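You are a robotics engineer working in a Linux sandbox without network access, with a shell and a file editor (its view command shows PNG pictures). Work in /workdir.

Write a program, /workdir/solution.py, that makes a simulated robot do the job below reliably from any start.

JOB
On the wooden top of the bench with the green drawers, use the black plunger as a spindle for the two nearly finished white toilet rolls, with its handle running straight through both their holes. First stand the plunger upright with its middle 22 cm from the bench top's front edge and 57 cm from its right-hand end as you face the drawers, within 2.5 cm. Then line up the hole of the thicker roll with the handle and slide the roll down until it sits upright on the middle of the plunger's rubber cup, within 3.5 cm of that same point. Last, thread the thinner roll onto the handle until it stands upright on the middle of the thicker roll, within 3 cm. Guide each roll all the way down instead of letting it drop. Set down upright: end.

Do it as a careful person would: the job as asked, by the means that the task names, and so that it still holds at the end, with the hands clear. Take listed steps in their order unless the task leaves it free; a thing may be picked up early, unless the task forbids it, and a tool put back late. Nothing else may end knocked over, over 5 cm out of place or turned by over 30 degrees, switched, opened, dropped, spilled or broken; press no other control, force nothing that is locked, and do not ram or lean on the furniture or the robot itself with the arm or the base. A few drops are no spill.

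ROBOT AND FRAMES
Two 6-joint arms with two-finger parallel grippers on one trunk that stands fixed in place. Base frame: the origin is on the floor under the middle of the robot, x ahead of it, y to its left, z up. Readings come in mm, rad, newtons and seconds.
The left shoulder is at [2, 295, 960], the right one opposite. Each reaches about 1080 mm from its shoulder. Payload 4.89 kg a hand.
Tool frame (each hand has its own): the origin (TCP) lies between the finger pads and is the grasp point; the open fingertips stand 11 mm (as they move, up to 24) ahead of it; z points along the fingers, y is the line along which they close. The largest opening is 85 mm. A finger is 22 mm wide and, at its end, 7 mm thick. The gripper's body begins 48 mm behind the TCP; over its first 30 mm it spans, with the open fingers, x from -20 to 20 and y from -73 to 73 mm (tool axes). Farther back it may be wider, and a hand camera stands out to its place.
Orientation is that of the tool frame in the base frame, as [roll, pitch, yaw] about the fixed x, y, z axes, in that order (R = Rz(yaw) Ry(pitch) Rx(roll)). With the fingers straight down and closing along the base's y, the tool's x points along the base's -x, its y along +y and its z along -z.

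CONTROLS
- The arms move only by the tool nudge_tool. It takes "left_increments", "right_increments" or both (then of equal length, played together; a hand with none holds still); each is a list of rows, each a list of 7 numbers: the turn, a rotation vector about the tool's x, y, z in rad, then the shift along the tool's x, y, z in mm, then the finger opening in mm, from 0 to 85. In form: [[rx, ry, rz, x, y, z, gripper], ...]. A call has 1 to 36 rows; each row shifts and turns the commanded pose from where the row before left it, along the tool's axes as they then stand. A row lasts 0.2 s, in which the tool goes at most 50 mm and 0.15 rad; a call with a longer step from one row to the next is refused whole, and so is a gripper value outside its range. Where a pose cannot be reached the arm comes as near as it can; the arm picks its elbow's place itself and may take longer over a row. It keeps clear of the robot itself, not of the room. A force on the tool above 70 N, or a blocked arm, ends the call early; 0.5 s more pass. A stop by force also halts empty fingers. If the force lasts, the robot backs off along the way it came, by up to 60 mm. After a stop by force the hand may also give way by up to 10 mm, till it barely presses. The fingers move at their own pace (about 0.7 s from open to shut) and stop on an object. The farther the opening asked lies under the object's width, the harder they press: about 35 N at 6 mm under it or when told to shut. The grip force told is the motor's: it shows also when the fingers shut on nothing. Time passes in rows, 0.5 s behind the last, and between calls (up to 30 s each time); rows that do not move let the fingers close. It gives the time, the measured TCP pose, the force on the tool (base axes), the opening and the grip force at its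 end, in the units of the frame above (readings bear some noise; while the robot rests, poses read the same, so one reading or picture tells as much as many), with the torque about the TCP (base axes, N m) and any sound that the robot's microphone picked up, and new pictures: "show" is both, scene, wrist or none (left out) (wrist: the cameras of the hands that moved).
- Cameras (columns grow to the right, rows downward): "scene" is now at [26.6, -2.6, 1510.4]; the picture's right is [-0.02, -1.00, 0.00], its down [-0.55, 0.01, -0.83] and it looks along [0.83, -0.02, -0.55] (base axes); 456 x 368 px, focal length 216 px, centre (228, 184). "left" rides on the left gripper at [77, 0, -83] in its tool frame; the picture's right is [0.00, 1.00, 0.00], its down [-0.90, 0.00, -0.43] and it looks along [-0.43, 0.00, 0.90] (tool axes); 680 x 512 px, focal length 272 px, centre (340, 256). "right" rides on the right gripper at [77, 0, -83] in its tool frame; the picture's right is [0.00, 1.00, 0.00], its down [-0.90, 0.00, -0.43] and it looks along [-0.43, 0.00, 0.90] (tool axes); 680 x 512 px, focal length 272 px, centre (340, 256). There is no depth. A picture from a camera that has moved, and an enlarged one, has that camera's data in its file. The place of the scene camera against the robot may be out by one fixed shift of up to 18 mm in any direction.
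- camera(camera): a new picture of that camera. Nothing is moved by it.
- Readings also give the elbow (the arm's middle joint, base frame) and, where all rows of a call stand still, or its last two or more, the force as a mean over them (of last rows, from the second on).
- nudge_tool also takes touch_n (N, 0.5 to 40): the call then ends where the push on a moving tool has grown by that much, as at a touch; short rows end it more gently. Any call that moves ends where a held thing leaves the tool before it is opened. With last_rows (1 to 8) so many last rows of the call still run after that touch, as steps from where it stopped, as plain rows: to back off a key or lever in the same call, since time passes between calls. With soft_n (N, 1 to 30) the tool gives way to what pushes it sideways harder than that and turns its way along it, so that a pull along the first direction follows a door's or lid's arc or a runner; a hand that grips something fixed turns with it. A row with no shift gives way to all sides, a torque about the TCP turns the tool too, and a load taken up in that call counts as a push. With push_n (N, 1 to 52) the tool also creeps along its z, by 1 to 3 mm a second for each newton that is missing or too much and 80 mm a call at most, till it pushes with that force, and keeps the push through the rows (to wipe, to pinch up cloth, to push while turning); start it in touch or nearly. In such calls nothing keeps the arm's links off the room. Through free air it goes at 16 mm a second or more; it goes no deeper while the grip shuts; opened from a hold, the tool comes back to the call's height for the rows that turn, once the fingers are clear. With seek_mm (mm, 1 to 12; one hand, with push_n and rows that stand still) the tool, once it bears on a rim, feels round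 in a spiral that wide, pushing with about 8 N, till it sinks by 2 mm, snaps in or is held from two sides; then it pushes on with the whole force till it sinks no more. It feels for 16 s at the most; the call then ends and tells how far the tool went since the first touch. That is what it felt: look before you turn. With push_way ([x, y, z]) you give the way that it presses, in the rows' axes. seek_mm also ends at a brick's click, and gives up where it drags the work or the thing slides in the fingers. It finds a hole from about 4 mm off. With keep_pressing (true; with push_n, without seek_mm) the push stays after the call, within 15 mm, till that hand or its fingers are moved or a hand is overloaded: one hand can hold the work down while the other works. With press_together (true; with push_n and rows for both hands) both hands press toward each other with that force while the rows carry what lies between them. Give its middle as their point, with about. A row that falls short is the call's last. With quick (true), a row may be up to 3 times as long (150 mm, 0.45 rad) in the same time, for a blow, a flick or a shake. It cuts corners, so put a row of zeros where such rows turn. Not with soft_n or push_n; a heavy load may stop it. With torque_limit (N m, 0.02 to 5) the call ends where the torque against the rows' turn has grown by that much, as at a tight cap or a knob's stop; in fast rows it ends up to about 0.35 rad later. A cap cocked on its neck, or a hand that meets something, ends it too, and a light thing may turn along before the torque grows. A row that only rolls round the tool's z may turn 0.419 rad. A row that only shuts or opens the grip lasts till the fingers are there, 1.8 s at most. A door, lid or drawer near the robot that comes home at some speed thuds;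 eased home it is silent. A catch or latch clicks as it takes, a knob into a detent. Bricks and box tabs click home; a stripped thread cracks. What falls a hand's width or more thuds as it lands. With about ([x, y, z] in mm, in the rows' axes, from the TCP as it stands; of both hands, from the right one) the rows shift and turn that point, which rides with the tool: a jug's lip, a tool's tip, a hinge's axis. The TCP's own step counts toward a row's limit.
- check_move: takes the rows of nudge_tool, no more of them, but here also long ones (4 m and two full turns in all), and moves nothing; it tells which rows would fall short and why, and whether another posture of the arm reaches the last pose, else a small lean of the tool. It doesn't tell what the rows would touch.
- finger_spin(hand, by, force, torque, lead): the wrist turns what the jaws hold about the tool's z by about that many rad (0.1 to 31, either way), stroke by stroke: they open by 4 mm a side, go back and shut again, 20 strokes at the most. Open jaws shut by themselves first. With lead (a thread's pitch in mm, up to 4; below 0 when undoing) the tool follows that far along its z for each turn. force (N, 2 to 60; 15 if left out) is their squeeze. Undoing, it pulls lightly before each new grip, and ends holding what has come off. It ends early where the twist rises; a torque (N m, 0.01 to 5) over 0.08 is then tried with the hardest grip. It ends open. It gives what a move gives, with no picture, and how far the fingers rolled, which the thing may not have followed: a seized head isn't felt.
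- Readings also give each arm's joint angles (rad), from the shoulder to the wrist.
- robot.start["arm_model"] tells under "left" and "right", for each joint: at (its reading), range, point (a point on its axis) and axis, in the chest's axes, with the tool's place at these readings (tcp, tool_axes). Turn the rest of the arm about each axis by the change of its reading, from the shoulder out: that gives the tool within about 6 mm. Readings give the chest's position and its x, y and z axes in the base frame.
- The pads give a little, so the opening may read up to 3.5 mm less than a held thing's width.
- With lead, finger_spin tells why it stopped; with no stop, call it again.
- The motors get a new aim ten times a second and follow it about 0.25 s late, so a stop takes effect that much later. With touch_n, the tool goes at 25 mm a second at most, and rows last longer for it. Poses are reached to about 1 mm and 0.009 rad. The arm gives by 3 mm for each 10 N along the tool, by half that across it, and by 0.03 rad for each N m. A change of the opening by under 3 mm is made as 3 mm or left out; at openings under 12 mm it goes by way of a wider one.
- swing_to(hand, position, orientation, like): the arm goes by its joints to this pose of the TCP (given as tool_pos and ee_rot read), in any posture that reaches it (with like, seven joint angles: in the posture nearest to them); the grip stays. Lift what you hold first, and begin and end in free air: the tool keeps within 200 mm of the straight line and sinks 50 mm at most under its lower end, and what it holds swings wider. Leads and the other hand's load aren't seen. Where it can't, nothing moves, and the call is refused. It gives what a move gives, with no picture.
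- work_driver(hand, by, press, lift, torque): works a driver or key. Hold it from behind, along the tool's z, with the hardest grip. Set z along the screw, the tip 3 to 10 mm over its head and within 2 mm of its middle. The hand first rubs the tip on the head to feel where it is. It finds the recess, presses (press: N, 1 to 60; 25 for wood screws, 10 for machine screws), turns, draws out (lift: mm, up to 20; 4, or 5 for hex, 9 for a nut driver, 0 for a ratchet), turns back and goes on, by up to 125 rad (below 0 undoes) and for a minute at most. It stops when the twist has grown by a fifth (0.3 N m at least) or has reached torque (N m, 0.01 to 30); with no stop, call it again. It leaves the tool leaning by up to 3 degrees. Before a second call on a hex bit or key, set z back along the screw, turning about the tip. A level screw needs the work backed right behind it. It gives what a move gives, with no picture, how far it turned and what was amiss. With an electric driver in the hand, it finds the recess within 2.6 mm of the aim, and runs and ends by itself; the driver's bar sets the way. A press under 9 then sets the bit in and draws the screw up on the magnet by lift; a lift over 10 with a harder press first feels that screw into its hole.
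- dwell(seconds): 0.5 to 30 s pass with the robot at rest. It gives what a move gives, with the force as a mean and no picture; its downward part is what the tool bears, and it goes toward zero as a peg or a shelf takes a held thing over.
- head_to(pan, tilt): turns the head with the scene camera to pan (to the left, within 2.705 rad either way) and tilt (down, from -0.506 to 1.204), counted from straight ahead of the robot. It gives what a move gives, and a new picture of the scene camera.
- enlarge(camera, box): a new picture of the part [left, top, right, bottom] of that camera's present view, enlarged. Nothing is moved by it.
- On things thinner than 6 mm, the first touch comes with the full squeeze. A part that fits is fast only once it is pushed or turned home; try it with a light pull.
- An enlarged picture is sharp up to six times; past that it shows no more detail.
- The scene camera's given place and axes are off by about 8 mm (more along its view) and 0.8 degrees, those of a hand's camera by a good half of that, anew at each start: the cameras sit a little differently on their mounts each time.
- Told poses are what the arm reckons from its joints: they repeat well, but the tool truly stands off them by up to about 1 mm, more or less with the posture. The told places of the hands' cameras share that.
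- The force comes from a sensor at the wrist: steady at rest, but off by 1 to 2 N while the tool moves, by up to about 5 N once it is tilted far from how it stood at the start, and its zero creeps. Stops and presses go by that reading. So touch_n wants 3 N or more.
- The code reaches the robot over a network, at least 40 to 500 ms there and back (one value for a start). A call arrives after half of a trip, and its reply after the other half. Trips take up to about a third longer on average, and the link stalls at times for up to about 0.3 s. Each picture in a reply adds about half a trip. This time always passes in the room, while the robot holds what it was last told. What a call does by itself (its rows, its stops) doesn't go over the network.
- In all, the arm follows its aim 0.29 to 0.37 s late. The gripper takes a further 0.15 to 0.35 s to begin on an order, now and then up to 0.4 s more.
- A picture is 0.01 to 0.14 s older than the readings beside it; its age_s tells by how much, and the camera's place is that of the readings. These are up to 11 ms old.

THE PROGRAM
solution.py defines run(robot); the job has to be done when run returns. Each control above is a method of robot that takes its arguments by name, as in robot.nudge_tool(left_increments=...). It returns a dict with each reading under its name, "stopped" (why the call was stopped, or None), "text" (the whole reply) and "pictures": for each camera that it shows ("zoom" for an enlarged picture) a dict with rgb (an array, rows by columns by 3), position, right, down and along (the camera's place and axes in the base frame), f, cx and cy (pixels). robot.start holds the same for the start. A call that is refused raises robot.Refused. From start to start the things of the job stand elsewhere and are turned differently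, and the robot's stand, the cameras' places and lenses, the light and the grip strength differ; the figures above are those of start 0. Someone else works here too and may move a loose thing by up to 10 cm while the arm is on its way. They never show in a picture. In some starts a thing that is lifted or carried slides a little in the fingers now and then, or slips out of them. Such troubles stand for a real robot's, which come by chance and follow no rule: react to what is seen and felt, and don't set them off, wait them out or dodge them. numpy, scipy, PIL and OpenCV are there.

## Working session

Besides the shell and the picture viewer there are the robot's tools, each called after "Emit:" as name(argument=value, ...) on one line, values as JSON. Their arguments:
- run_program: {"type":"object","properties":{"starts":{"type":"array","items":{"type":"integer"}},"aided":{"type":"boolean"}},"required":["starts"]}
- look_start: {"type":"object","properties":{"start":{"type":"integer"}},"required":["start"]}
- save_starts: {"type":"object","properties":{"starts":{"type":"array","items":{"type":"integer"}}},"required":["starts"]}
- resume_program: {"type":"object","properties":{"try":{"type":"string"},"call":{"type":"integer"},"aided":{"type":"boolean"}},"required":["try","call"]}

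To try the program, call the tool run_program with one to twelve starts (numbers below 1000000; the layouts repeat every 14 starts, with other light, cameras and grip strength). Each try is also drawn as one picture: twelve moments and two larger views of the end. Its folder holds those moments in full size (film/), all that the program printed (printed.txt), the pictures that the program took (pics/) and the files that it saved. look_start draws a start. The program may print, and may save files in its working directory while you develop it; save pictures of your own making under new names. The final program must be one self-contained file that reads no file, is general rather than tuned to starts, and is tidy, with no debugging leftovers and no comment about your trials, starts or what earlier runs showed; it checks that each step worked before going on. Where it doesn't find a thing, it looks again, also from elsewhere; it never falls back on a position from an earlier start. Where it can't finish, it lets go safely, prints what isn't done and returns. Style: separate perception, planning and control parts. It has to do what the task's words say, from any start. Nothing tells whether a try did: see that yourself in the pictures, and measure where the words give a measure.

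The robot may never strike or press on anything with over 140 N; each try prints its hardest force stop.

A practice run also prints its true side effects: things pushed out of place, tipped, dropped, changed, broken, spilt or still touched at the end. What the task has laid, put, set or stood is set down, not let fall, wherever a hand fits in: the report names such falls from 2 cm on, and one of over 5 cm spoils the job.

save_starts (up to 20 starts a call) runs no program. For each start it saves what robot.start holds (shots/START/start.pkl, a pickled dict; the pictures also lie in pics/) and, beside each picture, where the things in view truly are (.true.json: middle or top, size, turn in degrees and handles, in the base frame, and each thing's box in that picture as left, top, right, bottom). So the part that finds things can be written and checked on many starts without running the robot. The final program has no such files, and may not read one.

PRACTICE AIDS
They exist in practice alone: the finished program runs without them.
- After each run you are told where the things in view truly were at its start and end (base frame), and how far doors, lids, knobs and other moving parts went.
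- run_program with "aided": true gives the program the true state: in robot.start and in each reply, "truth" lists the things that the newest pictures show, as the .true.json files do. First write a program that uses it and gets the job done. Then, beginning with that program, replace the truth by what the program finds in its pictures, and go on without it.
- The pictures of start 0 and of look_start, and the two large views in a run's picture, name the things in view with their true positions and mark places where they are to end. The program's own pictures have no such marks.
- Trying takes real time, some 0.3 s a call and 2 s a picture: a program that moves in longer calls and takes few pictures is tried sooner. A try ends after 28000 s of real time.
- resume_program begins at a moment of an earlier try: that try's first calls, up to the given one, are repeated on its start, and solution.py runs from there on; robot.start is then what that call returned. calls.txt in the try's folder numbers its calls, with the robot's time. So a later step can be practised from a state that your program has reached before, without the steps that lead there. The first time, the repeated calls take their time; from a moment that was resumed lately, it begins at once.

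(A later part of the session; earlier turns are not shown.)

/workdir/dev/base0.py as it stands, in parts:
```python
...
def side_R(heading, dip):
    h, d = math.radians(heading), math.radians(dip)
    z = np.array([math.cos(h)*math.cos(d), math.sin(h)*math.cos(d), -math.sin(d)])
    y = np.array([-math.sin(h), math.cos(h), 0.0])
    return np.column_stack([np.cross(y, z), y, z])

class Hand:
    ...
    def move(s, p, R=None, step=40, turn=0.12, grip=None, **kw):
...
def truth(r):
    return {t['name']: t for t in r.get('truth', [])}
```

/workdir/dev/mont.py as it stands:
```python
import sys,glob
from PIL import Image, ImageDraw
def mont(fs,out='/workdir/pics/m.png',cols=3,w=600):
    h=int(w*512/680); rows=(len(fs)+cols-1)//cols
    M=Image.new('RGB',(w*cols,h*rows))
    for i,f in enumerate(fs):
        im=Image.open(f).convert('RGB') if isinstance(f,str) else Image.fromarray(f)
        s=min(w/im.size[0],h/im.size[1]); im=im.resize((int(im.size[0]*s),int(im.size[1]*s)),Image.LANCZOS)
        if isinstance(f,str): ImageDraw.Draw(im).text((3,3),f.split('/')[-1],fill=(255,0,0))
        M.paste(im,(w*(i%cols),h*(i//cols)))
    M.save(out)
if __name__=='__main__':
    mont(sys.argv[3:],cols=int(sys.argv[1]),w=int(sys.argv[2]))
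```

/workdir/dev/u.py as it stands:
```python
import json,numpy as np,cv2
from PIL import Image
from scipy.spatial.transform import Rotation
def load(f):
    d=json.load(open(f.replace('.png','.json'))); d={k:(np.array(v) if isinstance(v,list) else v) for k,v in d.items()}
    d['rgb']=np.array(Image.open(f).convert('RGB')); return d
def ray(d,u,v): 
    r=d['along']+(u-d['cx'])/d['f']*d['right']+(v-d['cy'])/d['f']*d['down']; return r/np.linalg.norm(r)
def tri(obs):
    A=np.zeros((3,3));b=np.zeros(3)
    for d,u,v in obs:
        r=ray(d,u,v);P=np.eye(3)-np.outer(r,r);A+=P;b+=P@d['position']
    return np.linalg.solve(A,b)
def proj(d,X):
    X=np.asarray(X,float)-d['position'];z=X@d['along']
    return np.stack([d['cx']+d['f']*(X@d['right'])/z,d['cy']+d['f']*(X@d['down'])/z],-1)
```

```bash
cd /workdir/dev
cat > e5.py <<'E'
def run(robot):
    st={'r':robot.start}
    L,Rr=Hand(robot,'left',st),Hand(robot,'right',st)
    T=truth(robot.start)
    b=T['care bench']['top']; ex,ry=b[0]-289,b[1]-1170
    out=[]
    def shot(H,p,R):
        H.move(p,R,step=50,turn=0.15); r=robot.camera(camera=H.name); st['r']=r
        out.append(dict(hand=H.name,p=H.p,R=H.R,gap=r[H.name+'_finger_gap'],pic=r['pictures'][H.name],truth=r['truth']))
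    L.move([430,380,1300],side_R(0,80))
    shot(Rr,[ex-20,ry+100,1300],side_R(0,90))
    shot(Rr,[ex+80,ry+170,1230],side_R(0,90))
    shot(Rr,[ex+160,ry+400,1230],side_R(0,90))
    shot(Rr,[ex-40,ry+500,1200],side_R(-20,65))
    shot(Rr,[ex-60,ry+100,1150],side_R(30,55))
    shot(Rr,[ex-60,ry+300,1100],side_R(0,30))
    shot(Rr,[520,-250,1390],side_R(0,30))
    Rr.move([450,-350,1250],side_R(0,30))
    shot(L,[ex-20,ry+1000,1300],side_R(0,90))
    shot(L,[ex-60,ry+650,1300],side_R(0,90))
    shot(L,[ex-60,ry+650,1200],side_R(20,60))
    shot(L,[ex-60,ry+1000,1200],side_R(-35,55))
    shot(L,[ex-60,ry+800,1100],side_R(-10,30))
    shot(L,[520,250,1390],side_R(0,30))
    pickle.dump(dict(start=robot.start,out=out),open('survey.pkl','wb'))
E
cat base0.py e5.py > ../solution.py
```

```text
(no output)
```

Emit:
run_program(starts=[0,1,5,7,8,10,13,18], aided=true)

```text
start 0: the program crashed; ended at 5 s after 3 calls; force stops 0; side effects: none; picture: runs/007_start0/film.png
truly, at the start (base frame, mm): plunger middle [721.0, 256.0, 1075.0], turned 92.0 degrees; care bench top [869.0, 600.0, 860.0], turned -90.0 degrees; toilet roll middle [706.0, -263.0, 909.0], turned 135.0 degrees; roll end middle [664.0, -40.0, 910.0], turned 138.0 degrees
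truly, at the end (base frame, mm): plunger middle [721.0, 256.0, 1075.0], turned 92.0 degrees; care bench top [869.0, 600.0, 860.0], turned -90.0 degrees; toilet roll middle [706.0, -263.0, 909.0], turned 135.0 degrees; roll end middle [664.0, -40.0, 910.0], turned 138.0 degrees; water jug middle [760.0, -380.0, 925.0], turned -90.0 degrees
Traceback (most recent call last):
  File "solution.py", line 62, in run
    shot(Rr,[ex-20,ry+100,1300],side_R(0,90))
    ~~~~^^^^^^^^^^^^^^^^^^^^^^^^^^^^^^^^^^^^^
  File "solution.py", line 60, in shot
    out.append(dict(hand=H.name,p=H.p,R=H.R,gap=r[H.name+'_finger_gap'],pic=r['pictures'][H.name],truth=r['truth']))
                                  ^^^
  File "solution.py", line 21, in p
    def p(s): return np.array(s.st['r'][s.name + '_tool_pos'])
                              ~~~~~~~~~^^^^^^^^^^^^^^^^^^^^^^
KeyError: 'right_tool_pos'

start 1: the program crashed; ended at 5 s after 3 calls; force stops 0; side effects: none; picture: runs/007_start1/film.png
truly, at the start (base frame, mm): plunger middle [718.0, 189.0, 1075.0], turned 84.0 degrees; care bench top [869.0, 600.0, 860.0], turned -90.0 degrees; toilet roll middle [625.0, -212.0, 909.0], turned -32.0 degrees; roll end middle [662.0, -45.0, 910.0], turned -42.0 degrees
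truly, at the end (base frame, mm): plunger middle [718.0, 189.0, 1075.0], turned 84.0 degrees; care bench top [869.0, 600.0, 860.0], turned -90.0 degrees; toilet roll middle [625.0, -212.0, 909.0], turned -32.0 degrees; roll end middle [662.0, -45.0, 910.0], turned -42.0 degrees; water jug middle [760.0, -380.0, 925.0], turned -90.0 degrees
Traceback (most recent call last):
  File "solution.py", line 62, in run
    shot(Rr,[ex-20,ry+100,1300],side_R(0,90))
    ~~~~^^^^^^^^^^^^^^^^^^^^^^^^^^^^^^^^^^^^^
  File "solution.py", line 60, in shot
    out.append(dict(hand=H.name,p=H.p,R=H.R,gap=r[H.name+'_finger_gap'],pic=r['pictures'][H.name],truth=r['truth']))
                                  ^^^
  File "solution.py", line 21, in p
    def p(s): return np.array(s.st['r'][s.name + '_tool_pos'])
                              ~~~~~~~~~^^^^^^^^^^^^^^^^^^^^^^
KeyError: 'right_tool_pos'

start 5: the program crashed; ended at 5 s after 3 calls; force stops 0; side effects: none; picture: runs/007_start5/film.png
truly, at the start (base frame, mm): plunger middle [718.0, 287.0, 1075.0], turned -91.0 degrees; care bench top [869.0, 650.0, 860.0], turned -90.0 degrees; toilet roll middle [852.0, -282.0, 909.0], turned 93.0 degrees; roll end middle [680.0, 0.0, 910.0], turned 180.0 degrees
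truly, at the end (base frame, mm): plunger middle [718.0, 287.0, 1075.0], turned -91.0 degrees; care bench top [869.0, 650.0, 860.0], turned -90.0 degrees; toilet roll middle [852.0, -282.0, 909.0], turned 93.0 degrees; roll end middle [680.0, 0.0, 910.0], turned 180.0 degrees; water jug middle [760.0, -330.0, 925.0], turned -90.0 degrees
Traceback (most recent call last):
  File "solution.py", line 62, in run
    shot(Rr,[ex-20,ry+100,1300],side_R(0,90))
    ~~~~^^^^^^^^^^^^^^^^^^^^^^^^^^^^^^^^^^^^^
  File "solution.py", line 60, in shot
    out.append(dict(hand=H.name,p=H.p,R=H.R,gap=r[H.name+'_finger_gap'],pic=r['pictures'][H.name],truth=r['truth']))
                                  ^^^
  File "solution.py", line 21, in p
    def p(s): return np.array(s.st['r'][s.name + '_tool_pos'])
                              ~~~~~~~~~^^^^^^^^^^^^^^^^^^^^^^
KeyError: 'right_tool_pos'

start 7: the program crashed; ended at 5 s after 3 calls; force stops 0; side effects: none; picture: runs/007_start7/film.png
truly, at the start (base frame, mm): plunger middle [730.0, 240.0, 1075.0], turned 180.0 degrees; care bench top [869.0, 650.0, 860.0], turned -90.0 degrees; toilet roll middle [672.0, -338.0, 909.0], turned 96.0 degrees; roll end middle [680.0, 0.0, 910.0], turned 180.0 degrees
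truly, at the end (base frame, mm): plunger middle [730.0, 240.0, 1075.0], turned 180.0 degrees; care bench top [869.0, 650.0, 860.0], turned -90.0 degrees; toilet roll middle [672.0, -338.0, 909.0], turned 96.0 degrees; roll end middle [680.0, 0.0, 910.0], turned 180.0 degrees; water jug middle [760.0, -330.0, 925.0], turned -90.0 degrees
Traceback (most recent call last):
  File "solution.py", line 62, in run
    shot(Rr,[ex-20,ry+100,1300],side_R(0,90))
    ~~~~^^^^^^^^^^^^^^^^^^^^^^^^^^^^^^^^^^^^^
  File "solution.py", line 60, in shot
    out.append(dict(hand=H.name,p=H.p,R=H.R,gap=r[H.name+'_finger_gap'],pic=r['pictures'][H.name],truth=r['truth']))
                                  ^^^
  File "solution.py", line 21, in p
    def p(s): return np.array(s.st['r'][s.name + '_tool_pos'])
                              ~~~~~~~~~^^^^^^^^^^^^^^^^^^^^^^
KeyError: 'right_tool_pos'

start 8: the program crashed; ended at 5 s after 3 calls; force stops 0; side effects: none; picture: runs/007_start8/film.png
truly, at the start (base frame, mm): plunger middle [780.0, 190.0, 1075.0], turned 180.0 degrees; care bench top [919.0, 600.0, 860.0], turned -90.0 degrees; toilet roll middle [856.0, -283.0, 909.0], turned -68.0 degrees; roll end middle [746.0, -63.0, 910.0], turned -91.0 degrees
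truly, at the end (base frame, mm): plunger middle [780.0, 190.0, 1075.0], turned 180.0 degrees; care bench top [919.0, 600.0, 860.0], turned -90.0 degrees; toilet roll middle [856.0, -283.0, 909.0], turned -68.0 degrees; roll end middle [746.0, -63.0, 910.0], turned -91.0 degrees; water jug middle [810.0, -380.0, 925.0], turned -90.0 degrees
Traceback (most recent call last):
  File "solution.py", line 62, in run
    shot(Rr,[ex-20,ry+100,1300],side_R(0,90))
    ~~~~^^^^^^^^^^^^^^^^^^^^^^^^^^^^^^^^^^^^^
  File "solution.py", line 60, in shot
    out.append(dict(hand=H.name,p=H.p,R=H.R,gap=r[H.name+'_finger_gap'],pic=r['pictures'][H.name],truth=r['truth']))
                                  ^^^
  File "solution.py", line 21, in p
    def p(s): return np.array(s.st['r'][s.name + '_tool_pos'])
                              ~~~~~~~~~^^^^^^^^^^^^^^^^^^^^^^
KeyError: 'right_tool_pos'

start 10: the program crashed; ended at 5 s after 3 calls; force stops 0; side effects: none; picture: runs/007_start10/film.png
truly, at the start (base frame, mm): plunger middle [730.0, 290.0, 1075.0], turned 180.0 degrees; care bench top [869.0, 700.0, 860.0], turned -90.0 degrees; toilet roll middle [634.0, -250.0, 909.0], turned -90.0 degrees; roll end middle [680.0, 50.0, 910.0], turned 180.0 degrees
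truly, at the end (base frame, mm): plunger middle [730.0, 290.0, 1075.0], turned 180.0 degrees; care bench top [869.0, 700.0, 860.0], turned -90.0 degrees; toilet roll middle [634.0, -250.0, 909.0], turned -90.0 degrees; roll end middle [680.0, 50.0, 910.0], turned 180.0 degrees; water jug middle [760.0, -280.0, 925.0], turned -90.0 degrees
Traceback (most recent call last):
  File "solution.py", line 62, in run
    shot(Rr,[ex-20,ry+100,1300],side_R(0,90))
    ~~~~^^^^^^^^^^^^^^^^^^^^^^^^^^^^^^^^^^^^^
  File "solution.py", line 60, in shot
    out.append(dict(hand=H.name,p=H.p,R=H.R,gap=r[H.name+'_finger_gap'],pic=r['pictures'][H.name],truth=r['truth']))
                                  ^^^
  File "solution.py", line 21, in p
    def p(s): return np.array(s.st['r'][s.name + '_tool_pos'])
                              ~~~~~~~~~^^^^^^^^^^^^^^^^^^^^^^
KeyError: 'right_tool_pos'

start 13: the program crashed; ended at 5 s after 3 calls; force stops 0; side effects: none; picture: runs/007_start13/film.png
truly, at the start (base frame, mm): plunger middle [716.0, 176.0, 1075.0], turned -85.0 degrees; care bench top [869.0, 600.0, 860.0], turned -90.0 degrees; toilet roll middle [835.0, -263.0, 909.0], turned -9.0 degrees; roll end middle [680.0, -50.0, 910.0], turned 180.0 degrees
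truly, at the end (base frame, mm): plunger middle [716.0, 176.0, 1075.0], turned -85.0 degrees; care bench top [869.0, 600.0, 860.0], turned -90.0 degrees; toilet roll middle [835.0, -263.0, 909.0], turned -9.0 degrees; roll end middle [680.0, -50.0, 910.0], turned 180.0 degrees; water jug middle [760.0, -380.0, 925.0], turned -90.0 degrees
Traceback (most recent call last):
  File "solution.py", line 62, in run
    shot(Rr,[ex-20,ry+100,1300],side_R(0,90))
    ~~~~^^^^^^^^^^^^^^^^^^^^^^^^^^^^^^^^^^^^^
  File "solution.py", line 60, in shot
    out.append(dict(hand=H.name,p=H.p,R=H.R,gap=r[H.name+'_finger_gap'],pic=r['pictures'][H.name],truth=r['truth']))
                                  ^^^
  File "solution.py", line 21, in p
    def p(s): return np.array(s.st['r'][s.name + '_tool_pos'])
                              ~~~~~~~~~^^^^^^^^^^^^^^^^^^^^^^
KeyError: 'right_tool_pos'

start 18: the program crashed; ended at 6 s after 3 calls; force stops 0; side effects: none; picture: runs/007_start18/film.png
truly, at the start (base frame, mm): plunger middle [796.0, 177.0, 1075.0], turned 21.0 degrees; care bench top [919.0, 600.0, 860.0], turned -90.0 degrees; toilet roll middle [746.0, -252.0, 909.0], turned -46.0 degrees; roll end middle [730.0, -50.0, 910.0], turned 180.0 degrees
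truly, at the end (base frame, mm): plunger middle [796.0, 177.0, 1075.0], turned 21.0 degrees; care bench top [919.0, 600.0, 860.0], turned -90.0 degrees; toilet roll middle [746.0, -252.0, 909.0], turned -46.0 degrees; roll end middle [730.0, -50.0, 910.0], turned 180.0 degrees; water jug middle [810.0, -380.0, 925.0], turned -90.0 degrees
Traceback (most recent call last):
  File "solution.py", line 62, in run
    shot(Rr,[ex-20,ry+100,1300],side_R(0,90))
    ~~~~^^^^^^^^^^^^^^^^^^^^^^^^^^^^^^^^^^^^^
  File "solution.py", line 60, in shot
    out.append(dict(hand=H.name,p=H.p,R=H.R,gap=r[H.name+'_finger_gap'],pic=r['pictures'][H.name],truth=r['truth']))
                                  ^^^
  File "solution.py", line 21, in p
    def p(s): return np.array(s.st['r'][s.name + '_tool_pos'])
                              ~~~~~~~~~^^^^^^^^^^^^^^^^^^^^^^
KeyError: 'right_tool_pos'
```

```bash
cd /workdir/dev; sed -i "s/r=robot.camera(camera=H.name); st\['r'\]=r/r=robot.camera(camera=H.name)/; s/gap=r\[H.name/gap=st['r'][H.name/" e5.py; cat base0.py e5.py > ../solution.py
```

```text
(no output)
```

Emit:
run_program(starts=[0], aided=true)

```text
start 0: the program ran to its end; ended at 34 s after 28 calls; force stops 0; side effects: none; picture: runs/008_start0/film.png
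truly, at the start (base frame, mm): plunger middle [721.0, 256.0, 1075.0], turned 92.0 degrees; care bench top [869.0, 600.0, 860.0], turned -90.0 degrees; toilet roll middle [706.0, -263.0, 909.0], turned 135.0 degrees; roll end middle [664.0, -40.0, 910.0], turned 138.0 degrees
truly, at the end (base frame, mm): plunger middle [721.0, 256.0, 1075.0], turned 92.0 degrees; care bench top [869.0, 600.0, 860.0], turned -90.0 degrees; toilet roll middle [706.0, -263.0, 909.0], turned 135.0 degrees; roll end middle [664.0, -40.0, 910.0], turned 138.0 degrees
truly, parts that move: sanitiser box start button slides from 0 (shut) to 3 (open) mm: -0 at the start, -0 to -0 on the way, -0 at the end; water alarm cover turns from 0 (shut) to 110 (open) degrees: -0 at the start, -0 to -0 on the way, -0 at the end; battery tester cover turns from 0 (shut) to 110 (open) degrees: -0 at the start, -0 to -0 on the way, -0 at the end; battery tester test button slides from 0 (shut) to 3 (open) mm: -0 at the start, -0 to -0 on the way, -0 at the end; water alarm test button slides from 0 (shut) to 3 (open) mm: -0 at the start, -0 to -0 on the way, -0 at the end
```

Emit:
run_program(starts=[1,5,7,8,10,13,18], aided=true)

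```text
start 1: the program ran to its end; ended at 37 s after 28 calls; force stops 0; side effects: none; picture: runs/009_start1/film.png
truly, at the start (base frame, mm): plunger middle [718.0, 189.0, 1075.0], turned 84.0 degrees; care bench top [869.0, 600.0, 860.0], turned -90.0 degrees; toilet roll middle [625.0, -212.0, 909.0], turned -32.0 degrees; roll end middle [662.0, -45.0, 910.0], turned -42.0 degrees
truly, at the end (base frame, mm): plunger middle [718.0, 189.0, 1075.0], turned 84.0 degrees; care bench top [869.0, 600.0, 860.0], turned -90.0 degrees; toilet roll middle [625.0, -212.0, 909.0], turned -32.0 degrees; roll end middle [662.0, -45.0, 910.0], turned -42.0 degrees
truly, parts that move: sanitiser box start button slides from 0 (shut) to 3 (open) mm: -0 at the start, -0 to -0 on the way, -0 at the end; water alarm cover turns from 0 (shut) to 110 (open) degrees: -0 at the start, -0 to -0 on the way, -0 at the end; water alarm test button slides from 0 (shut) to 3 (open) mm: -0 at the start, -0 to -0 on the way, -0 at the end; battery tester test button slides from 0 (shut) to 3 (open) mm: -0 at the start, -0 to -0 on the way, -0 at the end

start 5: the program ran to its end; ended at 35 s after 28 calls; force stops 0; side effects: none; picture: runs/009_start5/film.png
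truly, at the start (base frame, mm): plunger middle [718.0, 287.0, 1075.0], turned -91.0 degrees; care bench top [869.0, 650.0, 860.0], turned -90.0 degrees; toilet roll middle [852.0, -282.0, 909.0], turned 93.0 degrees; roll end middle [680.0, 0.0, 910.0], turned 180.0 degrees
truly, at the end (base frame, mm): plunger middle [718.0, 287.0, 1075.0], turned -91.0 degrees; care bench top [869.0, 650.0, 860.0], turned -90.0 degrees; toilet roll middle [852.0, -282.0, 909.0], turned 93.0 degrees; roll end middle [680.0, 0.0, 910.0], turned 180.0 degrees
truly, parts that move: sanitiser box start button slides from 0 (shut) to 3 (open) mm: -0 at the start, -0 to -0 on the way, -0 at the end; water alarm cover turns from 0 (shut) to 110 (open) degrees: -0 at the start, -0 to -0 on the way, -0 at the end; battery tester cover turns from 0 (shut) to 110 (open) degrees: -0 at the start, -0 to -0 on the way, -0 at the end; battery tester test button slides from 0 (shut) to 3 (open) mm: -0 at the start, -0 to -0 on the way, -0 at the end; water alarm test button slides from 0 (shut) to 3 (open) mm: -0 at the start, -0 to -0 on the way, -0 at the end

start 7: the program ran to its end; ended at 33 s after 28 calls; force stops 0; side effects: none; picture: runs/009_start7/film.png
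truly, at the start (base frame, mm): plunger middle [730.0, 240.0, 1075.0], turned 180.0 degrees; care bench top [869.0, 650.0, 860.0], turned -90.0 degrees; toilet roll middle [672.0, -338.0, 909.0], turned 96.0 degrees; roll end middle [680.0, 0.0, 910.0], turned 180.0 degrees
truly, at the end (base frame, mm): plunger middle [730.0, 240.0, 1075.0], turned 180.0 degrees; care bench top [869.0, 650.0, 860.0], turned -90.0 degrees; toilet roll middle [672.0, -338.0, 909.0], turned 96.0 degrees; roll end middle [680.0, 0.0, 910.0], turned 180.0 degrees
truly, parts that move: sanitiser box start button slides from 0 (shut) to 3 (open) mm: -0 at the start, -0 to -0 on the way, -0 at the end; water alarm cover turns from 0 (shut) to 110 (open) degrees: -0 at the start, -0 to -0 on the way, -0 at the end; battery tester cover turns from 0 (shut) to 110 (open) degrees: -0 at the start, -0 to -0 on the way, -0 at the end; battery tester test button slides from 0 (shut) to 3 (open) mm: -0 at the start, -0 to -0 on the way, -0 at the end; water alarm test button slides from 0 (shut) to 3 (open) mm: -0 at the start, -0 to -0 on the way, -0 at the end

start 8: the program ran to its end; ended at 33 s after 28 calls; force stops 0; side effects: none; picture: runs/009_start8/film.png
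truly, at the start (base frame, mm): plunger middle [780.0, 190.0, 1075.0], turned 180.0 degrees; care bench top [919.0, 600.0, 860.0], turned -90.0 degrees; toilet roll middle [856.0, -283.0, 909.0], turned -68.0 degrees; roll end middle [746.0, -63.0, 910.0], turned -91.0 degrees
truly, at the end (base frame, mm): plunger middle [780.0, 190.0, 1075.0], turned 180.0 degrees; care bench top [919.0, 600.0, 860.0], turned -90.0 degrees; toilet roll middle [856.0, -283.0, 909.0], turned -68.0 degrees; roll end middle [746.0, -63.0, 910.0], turned -91.0 degrees
truly, parts that move: sanitiser box start button slides from 0 (shut) to 3 (open) mm: -0 at the start, -0 to -0 on the way, -0 at the end; water alarm cover turns from 0 (shut) to 110 (open) degrees: -0 at the start, -0 to -0 on the way, -0 at the end; battery tester cover turns from 0 (shut) to 110 (open) degrees: -0 at the start, -0 to -0 on the way, -0 at the end; battery tester test button slides from 0 (shut) to 3 (open) mm: -0 at the start, -0 to -0 on the way, -0 at the end; water alarm test button slides from 0 (shut) to 3 (open) mm: -0 at the start, -0 to -0 on the way, -0 at the end

start 10: the program ran to its end; ended at 33 s after 28 calls; force stops 0; side effects: none; picture: runs/009_start10/film.png
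truly, at the start (base frame, mm): plunger middle [730.0, 290.0, 1075.0], turned 180.0 degrees; care bench top [869.0, 700.0, 860.0], turned -90.0 degrees; toilet roll middle [634.0, -250.0, 909.0], turned -90.0 degrees; roll end middle [680.0, 50.0, 910.0], turned 180.0 degrees
truly, at the end (base frame, mm): plunger middle [730.0, 290.0, 1075.0], turned 180.0 degrees; care bench top [869.0, 700.0, 860.0], turned -90.0 degrees; toilet roll middle [634.0, -250.0, 909.0], turned -90.0 degrees; roll end middle [680.0, 50.0, 910.0], turned 180.0 degrees
truly, parts that move: sanitiser box start button slides from 0 (shut) to 3 (open) mm: -0 at the start, -0 to -0 on the way, -0 at the end; water alarm cover turns from 0 (shut) to 110 (open) degrees: -0 at the start, -0 to -0 on the way, -0 at the end; battery tester cover turns from 0 (shut) to 110 (open) degrees: -0 at the start, -0 to -0 on the way, -0 at the end; battery tester test button slides from 0 (shut) to 3 (open) mm: -0 at the start, -0 to -0 on the way, -0 at the end; water alarm test button slides from 0 (shut) to 3 (open) mm: -0 at the start, -0 to -0 on the way, -0 at the end

start 13: the program ran to its end; ended at 37 s after 28 calls; force stops 0; side effects: none; picture: runs/009_start13/film.png
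truly, at the start (base frame, mm): plunger middle [716.0, 176.0, 1075.0], turned -85.0 degrees; care bench top [869.0, 600.0, 860.0], turned -90.0 degrees; toilet roll middle [835.0, -263.0, 909.0], turned -9.0 degrees; roll end middle [680.0, -50.0, 910.0], turned 180.0 degrees
truly, at the end (base frame, mm): plunger middle [716.0, 176.0, 1075.0], turned -85.0 degrees; care bench top [869.0, 600.0, 860.0], turned -90.0 degrees; toilet roll middle [835.0, -263.0, 909.0], turned -9.0 degrees; roll end middle [680.0, -50.0, 910.0], turned 180.0 degrees
truly, parts that move: sanitiser box start button slides from 0 (shut) to 3 (open) mm: -0 at the start, -0 to -0 on the way, -0 at the end; water alarm cover turns from 0 (shut) to 110 (open) degrees: -0 at the start, -0 to -0 on the way, -0 at the end; battery tester cover turns from 0 (shut) to 110 (open) degrees: -0 at the start, -0 to -0 on the way, -0 at the end; battery tester test button slides from 0 (shut) to 3 (open) mm: -0 at the start, -0 to -0 on the way, -0 at the end; water alarm test button slides from 0 (shut) to 3 (open) mm: -0 at the start, -0 to -0 on the way, -0 at the end

start 18: the program ran to its end; ended at 43 s after 28 calls; force stops 0; side effects: none; picture: runs/009_start18/film.png
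truly, at the start (base frame, mm): plunger middle [796.0, 177.0, 1075.0], turned 21.0 degrees; care bench top [919.0, 600.0, 860.0], turned -90.0 degrees; toilet roll middle [746.0, -252.0, 909.0], turned -46.0 degrees; roll end middle [730.0, -50.0, 910.0], turned 180.0 degrees
truly, at the end (base frame, mm): plunger middle [796.0, 177.0, 1075.0], turned 21.0 degrees; care bench top [919.0, 600.0, 860.0], turned -90.0 degrees; toilet roll middle [746.0, -252.0, 909.0], turned -46.0 degrees; roll end middle [730.0, -50.0, 910.0], turned 180.0 degrees
truly, parts that move: sanitiser box start button slides from 0 (shut) to 3 (open) mm: -0 at the start, -0 to -0 on the way, -0 at the end; water alarm cover turns from 0 (shut) to 110 (open) degrees: -0 at the start, -0 to -0 on the way, -0 at the end; battery tester cover turns from 0 (shut) to 110 (open) degrees: -0 at the start, -0 to -0 on the way, -0 at the end; battery tester test button slides from 0 (shut) to 3 (open) mm: -0 at the start, -0 to -0 on the way, -0 at the end; water alarm test button slides from 0 (shut) to 3 (open) mm: -0 at the start, -0 to -0 on the way, -0 at the end
```

```bash
cd /workdir; ls runs/008_start0 runs/009_start5; python3 dev/mont.py 4 440 $(ls runs/009_start5/pics/*.png | grep -v /000_ )
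```

```text
runs/008_start0:
calls.txt
film
film.png
pics
printed.txt
solution.py
survey.pkl

runs/009_start5:
calls.txt
film
film.png
pics
printed.txt
solution.py
survey.pkl
```

View /workdir/pics/m.png

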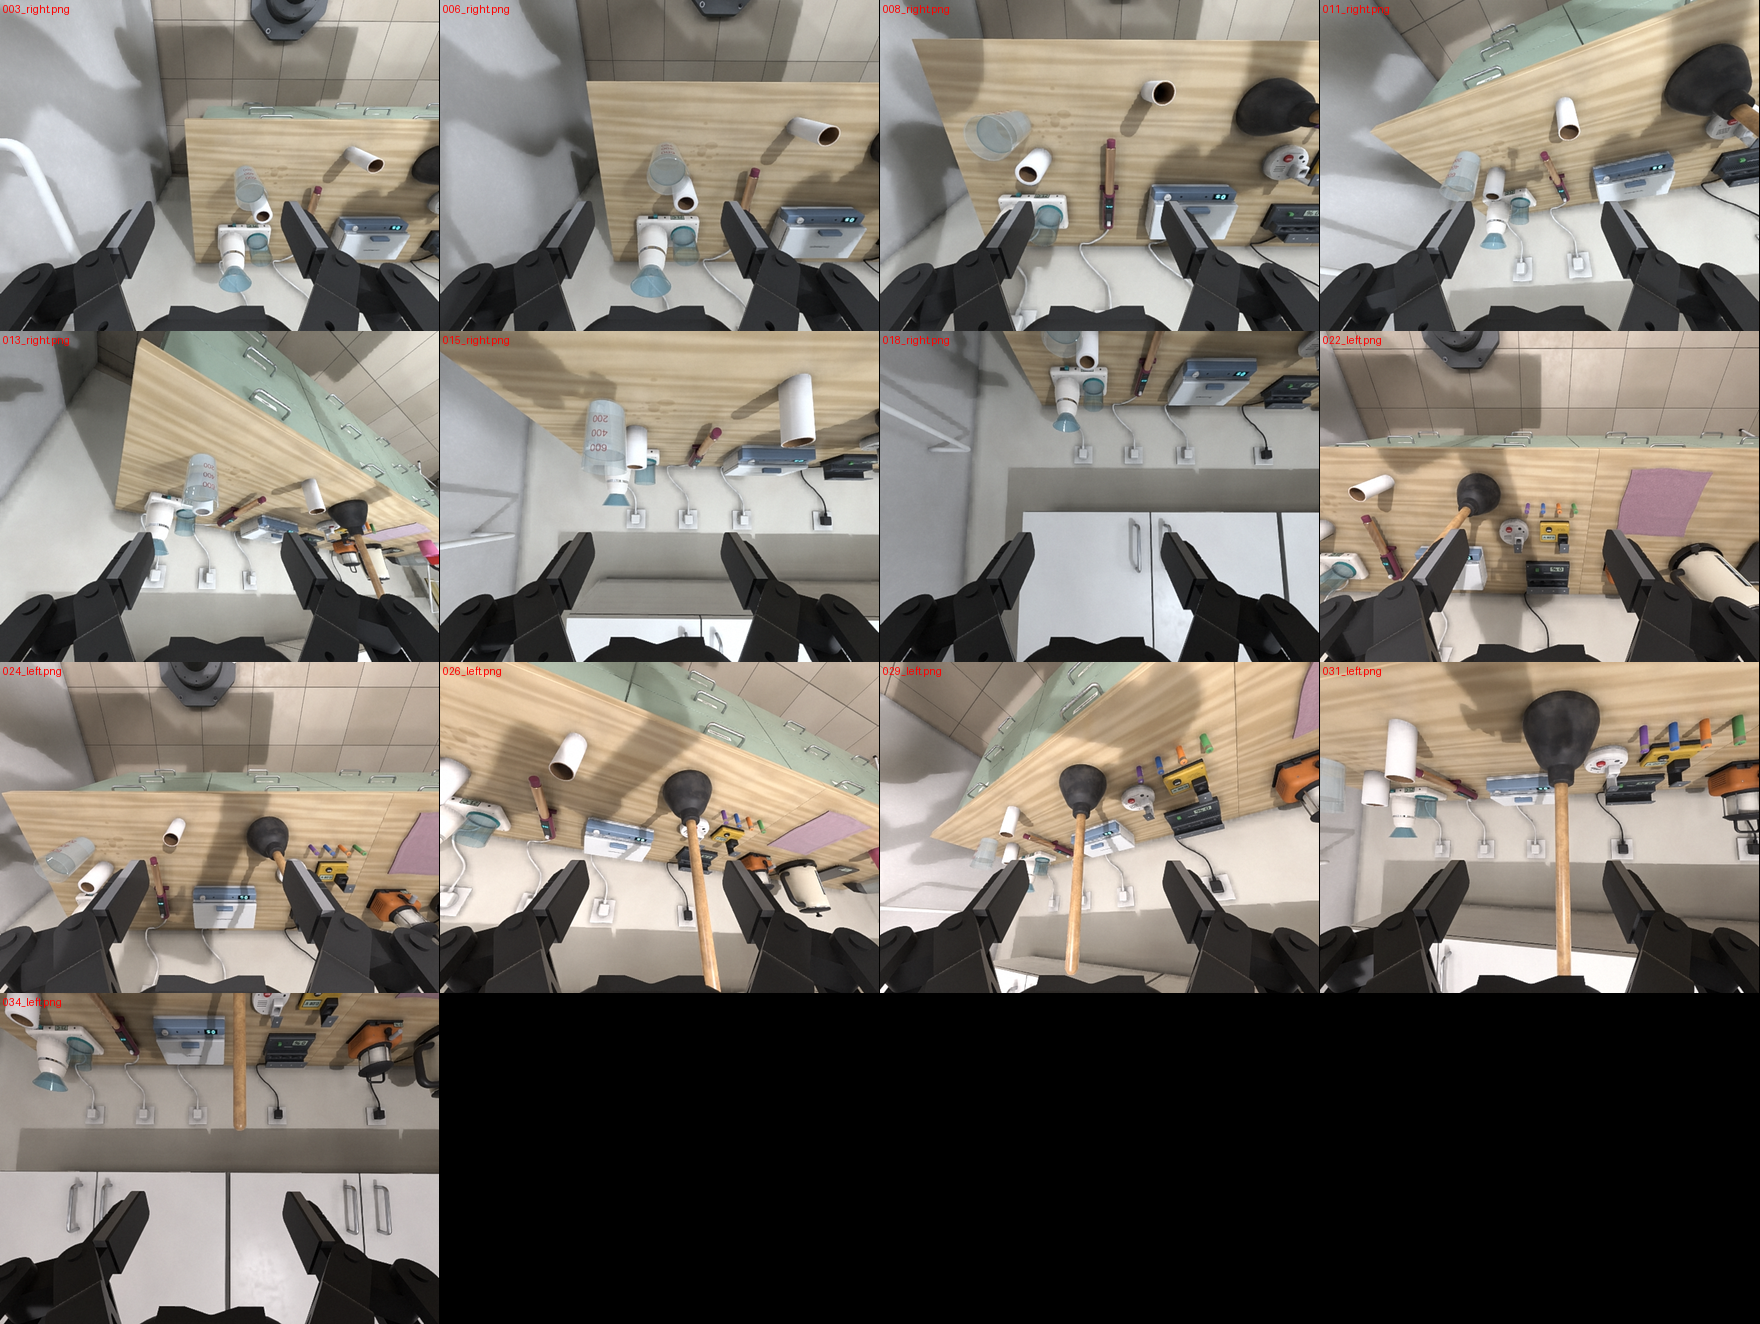

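```bash
cd /workdir/dev; cat > ba.py <<'E'
import pickle,glob,numpy as np,cv2,itertools,sys
from scipy.spatial.transform import Rotation
from scipy.optimize import least_squares
def axes(p): 
    R=np.column_stack([p['right'],p['down'],p['along']]); U,_,V=np.linalg.svd(R); return U@V
def feats(p):
    g=cv2.cvtColor(p['rgb'],cv2.COLOR_RGB2GRAY)
    m=np.full(g.shape,255,np.uint8)
    cv2.fillPoly(m,[np.array([[0,400],[130,350],[215,285],[270,290],[270,440],[410,440],[410,290],[465,285],[550,350],[680,400],[680,512],[0,512]])],0)
    k,d=cv2.SIFT_create(contrastThreshold=0.015,enable_precise_upscale=True).detectAndCompute(g,m)
    d=np.sqrt(d/ d.sum(1,keepdims=True))
    return np.array([x.pt for x in k])+0.5,d
def cam(o,x):
    p=o['pic'];R=axes(p); k=x[:8] if o['hand']=='right' else x[8:]
    return p['position']+R@k[:3],R@Rotation.from_rotvec(k[3:6]/1000).as_matrix(),p['f']*(1+k[6]/1000),k[7]/1000
def rays(o,x,uv):
    c,R,f,k1=cam(o,x); n=(uv-[o['pic']['cx'],o['pic']['cy']])/f
    n=n*(1+k1*(n**2).sum(1,keepdims=True))
    return c,R,np.c_[n,np.ones(len(n))]@R.T
def epi(a,b,ua,ub,x):
    ca,Ra,ra=rays(a,x,ua);cb,Rb,rb=rays(b,x,ub);t=cb-ca
    la=np.cross(rb,t)@Ra; lb=np.cross(t,ra)@Rb
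    return 272*(np.cross(t,ra)*rb).sum(1)/np.sqrt((la[:,:2]**2).sum(1)+(lb[:,:2]**2).sum(1))
if __name__=='__main__':
  res={}
  for f in sorted(glob.glob('/workdir/runs/00[89]*/survey.pkl')):
    D=pickle.load(open(f,'rb'));O=D['out']+[dict(hand=h,pic=D['start']['pictures'][h]) for h in('left','right')]
    F=[feats(o['pic']) for o in O];M=[]
    for i,j in itertools.combinations(range(len(O)),2):
        m=cv2.BFMatcher().knnMatch(F[i][1],F[j][1],k=2);m=[a for a,b in m if a.distance<0.75*b.distance]
        if len(m)<5: continue
        ua=F[i][0][[a.queryIdx for a in m]];ub=F[j][0][[a.trainIdx for a in m]]
        ok=abs(epi(O[i],O[j],ua,ub,np.zeros(16)))<10
        if ok.sum()>4: M.append((i,j,ua[ok],ub[ok]))
    for free in (1,0):
        sig=np.tile([3,3,3,6,6,6,20 if free else .001,50 if free else .001],2)
        x=np.zeros(16)
        for sc in (2,0.7,0.35):
            def fun(x):
                e=np.concatenate([epi(O[i],O[j],a,b,x) for i,j,a,b in M])
                return np.r_[np.sign(e)*sc*np.sqrt(np.log1p((e/sc)**2))/0.4,x/sig]
            s=least_squares(fun,x,x_scale=sig);x=s.x
        e=np.concatenate([epi(O[i],O[j],a,b,x) for i,j,a,b in M])
        np.set_printoptions(linewidth=200,suppress=True,precision=1)
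        print(f.split('/')[3],len(e),round(np.median(abs(e)),2),x)
        res[f,free]=x
  pickle.dump(res,open('ba.pkl','wb'))
  o=O[0];R=axes(o['pic']);np.set_printoptions(precision=4);print(o['R'].T@(o['pic']['position']-o['p']),o['R'].T@R)
E
time python3 ba.py
```

```text
008_start0 1988 0.42 [  0.7  -0.5   0.9 -13.   -5.8  -5.9  -2.8  -1.    6.    1.2   3.1  -1.5   4.4  -3.2  -1.   -1. ]
008_start0 1988 0.42 [  1.   -0.6  -0.4 -13.1  -6.   -5.9  -0.   -0.    5.9   0.9   3.1  -1.9   4.5  -3.2   0.   -0. ]
009_start1 2035 0.42 [ 4.1  4.7  2.5  0.7  1.2 -1.2  4.2 -0.7  5.6  2.1  9.4 -2.3  4.9 -6.5  1.2 -1.1]
009_start1 2035 0.42 [ 4.5  4.6  5.1  0.6  0.6 -1.   0.  -0.   5.5  2.5 10.5 -1.8  5.2 -6.4 -0.  -0. ]
009_start10 1668 0.45 [-0.7  0.3  5.3 -1.1  2.9  5.5 -0.7 -1.  -0.7  0.7 -7.4  1.  10.3 -5.  -2.5 -0.1]
009_start10 1668 0.45 [-0.7  0.   5.2 -1.6  2.7  5.3  0.  -0.  -0.8  0.8 -8.9  1.  10.4 -5.  -0.   0. ]
009_start13 2149 0.33 [-1.7  1.   1.2 -0.  -1.4 -8.1  1.3  0.5  3.3  4.1 -9.   3.2  3.8 -0.2  0.3  0.5]
009_start13 2149 0.33 [-1.7  1.1  1.7  0.1 -1.5 -8.1  0.   0.   3.4  4.2 -9.1  3.4  3.8 -0.2 -0.   0. ]
009_start18 1738 0.47 [ 1.2 -1.1  1.6  0.3 -2.8  0.2  0.4 -0.9 -4.5  2.6  0.3 -2.5  5.1 -6.9  3.2 -0.8]
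009_start18 1738 0.47 [ 1.7 -0.7  2.1  0.3 -3.2  0.2 -0.  -0.  -4.5  2.6  2.6 -3.1  5.1 -7.   0.  -0. ]
009_start5 2621 0.33 [-0.4 -1.5  2.4  9.8  5.3 -1.7 -2.3 -0.8  2.2  1.3  6.3  7.5 -1.  -2.3  2.1  0.1]
009_start5 2621 0.34 [-0.4 -1.   1.2 10.1  5.4 -1.6 -0.   0.   2.2  1.7  7.4  7.4 -0.8 -2.1  0.  -0. ]
009_start7 1903 0.43 [ 3.  -0.1 -5.8  3.6 -1.4  5.4 -1.1  0.5  2.6  1.2 -0.6  3.  -2.5 -1.6 -1.8  1.2]
009_start7 1903 0.43 [ 2.8 -0.1 -6.6  3.5 -1.1  5.3 -0.   0.   2.7  1.2 -2.1  3.1 -2.7 -1.6 -0.   0. ]
009_start8 1956 0.44 [-2.1  1.2 -0.   1.7 -0.8 -9.9 -1.1 -0.5  2.3  5.4  3.3  4.7 -1.1 -2.7 -0.  -0.9]
009_start8 1956 0.44 [-2.1  1.2 -0.5  1.6 -0.8 -9.9 -0.  -0.   2.1  5.2  3.7  4.4 -0.9 -2.7  0.  -0. ]
[ 76.5813  -0.491  -82.1243] [[ 0.0013 -0.9021 -0.4315]
 [ 1.      0.0007  0.0016]
 [-0.0011 -0.4315  0.9021]]
real	2m42.104s
user	3m52.660s
sys	0m1.423s
```

```bash
cd /workdir/dev; cat > chk.py <<'E'
from ba import *
from scipy.ndimage import map_coordinates
res=pickle.load(open('ba.pkl','rb'))
a=np.radians(25.5); Rm=np.array([[0,-np.cos(a),-np.sin(a)],[1,0,0],[0,-np.sin(a),np.cos(a)]]); pm=np.array([77,0,-83.])
def finger(rgb,k):
    g=rgb.mean(2); c=pm+Rm@k[:3]; R=Rm@Rotation.from_rotvec(k[3:6]/1000).as_matrix()
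    def samp(P):
        X=(P-c)@R; return map_coordinates(g,[256+272*X[...,1]/X[...,2]-.5,340+272*X[...,0]/X[...,2]-.5],order=1)
    out=[]
    for s in(-1,1):
        t=np.arange(25,55,.05); P=np.stack(np.broadcast_arrays(-11,s*t[:,None],np.linspace(-15,0,8)[None]),-1); v=samp(P).mean(1); d=np.convolve(np.gradient(v),np.hanning(25),'same'); out.append(t[d.argmin()])
    for s in(-1,1):
        t=np.arange(-5,30,.05); P=np.stack(np.broadcast_arrays(11,s*np.linspace(45,47,4)[None],t[:,None]),-1); v=samp(P).mean(1); d=np.convolve(np.gradient(v),np.hanning(25),'same'); out.append(t[d.argmax()])
    return np.array(out)
if __name__=='__main__':
  np.set_printoptions(linewidth=200,suppress=True,precision=1)
  for f in sorted(glob.glob('/workdir/runs/00[89]*/survey.pkl')):
    D=pickle.load(open(f,'rb'));x=res[f,0];s=''
    for o,k in((D['out'][6],x[:8]),(D['out'][12],x[8:])):
        a0=finger(o['pic']['rgb'],k*0);a1=finger(o['pic']['rgb'],k)
        s+=' | raw mid %5.1f gap %5.1f tip %4.1f  cal mid %5.1f gap %5.1f tip %4.1f'%((a0[1]-a0[0])/2,a0[0]+a0[1],a0[2:].mean(),(a1[1]-a1[0])/2,a1[0]+a1[1],a1[2:].mean())
    print(f.split('/')[3][4:].ljust(8),s)
  M=[]
  for f in sorted(glob.glob('/workdir/runs/00[89]*/survey.pkl')):
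    D=pickle.load(open(f,'rb'))
    for h in('left','right'):
        S=D['start'];R=Rotation.from_euler('xyz',S[h+'_ee_rot']).as_matrix();p=S['pictures'][h];M.append(np.r_[R.T@(p['position']-S[h+'_tool_pos']),R.T@p['along']])
  np.set_printoptions(precision=4);print(np.mean(M,0),np.std(M,0))
E
python3 chk.py
```

```text
start0    | raw mid   0.2 gap  85.4 tip  8.7  cal mid   0.9 gap  85.1 tip  7.1 | raw mid  -5.3 gap  87.7 tip  3.0  cal mid   1.4 gap  85.4 tip  7.1
start1    | raw mid  -5.6 gap  91.0 tip  8.3  cal mid  -0.5 gap  84.6 tip  5.6 | raw mid  -5.9 gap  91.7 tip  2.1  cal mid   1.1 gap  84.4 tip  5.3
start10   | raw mid   0.0 gap  87.2 tip  5.8  cal mid  -0.7 gap  84.8 tip  7.1 | raw mid   0.1 gap  82.6 tip 11.6  cal mid   0.9 gap  85.6 tip  7.8
start13   | raw mid   1.9 gap  87.7 tip  9.8  cal mid   0.5 gap  86.0 tip  8.6 | raw mid  -3.8 gap  85.3 tip 12.1  cal mid   0.1 gap  85.7 tip  7.3
start18   | raw mid  -3.7 gap  85.7 tip  1.1  cal mid  -2.4 gap  85.5 tip  7.1 | raw mid   1.3 gap  88.7 tip 10.8  cal mid  -2.2 gap  85.1 tip  6.6
start5    | raw mid  -1.1 gap  85.0 tip  4.8  cal mid  -0.8 gap  86.1 tip  8.6 | raw mid  -2.5 gap  90.9 tip  7.2  cal mid  -0.1 gap  86.6 tip  8.5
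start7    | raw mid   0.1 gap  82.5 tip  8.5  cal mid   2.4 gap  85.6 tip  7.4 | raw mid   1.0 gap  84.9 tip  8.0  cal mid   3.6 gap  84.9 tip  1.8
start8    | raw mid   0.7 gap  85.5 tip  8.1  cal mid  -0.8 gap  84.8 tip  6.2 | raw mid  -0.2 gap  92.9 tip 14.1  cal mid   2.0 gap  86.6 tip  7.0
[ 77.0494  -0.0135 -82.6452  -0.4305   0.0002   0.9026] [0.3854 0.5036 0.4353 0.0009 0.0013 0.0005]
```

```bash
cd /workdir/dev; python3 - <<'E'
import pickle,cv2,numpy as np
from PIL import Image
ims=[]
for f,i in (('009_start13',6),('009_start5',12)):
    D=pickle.load(open(f'../runs/{f}/survey.pkl','rb')); im=D['out'][i]['pic']['rgb'][280:]
    im=(255*(im/255.)**0.6).astype(np.uint8)
    ims.append(cv2.resize(im,None,fx=2,fy=2,interpolation=cv2.INTER_CUBIC))
Image.fromarray(np.vstack(ims)).save('../pics/m.png')
E
```

```text
(no output)
```

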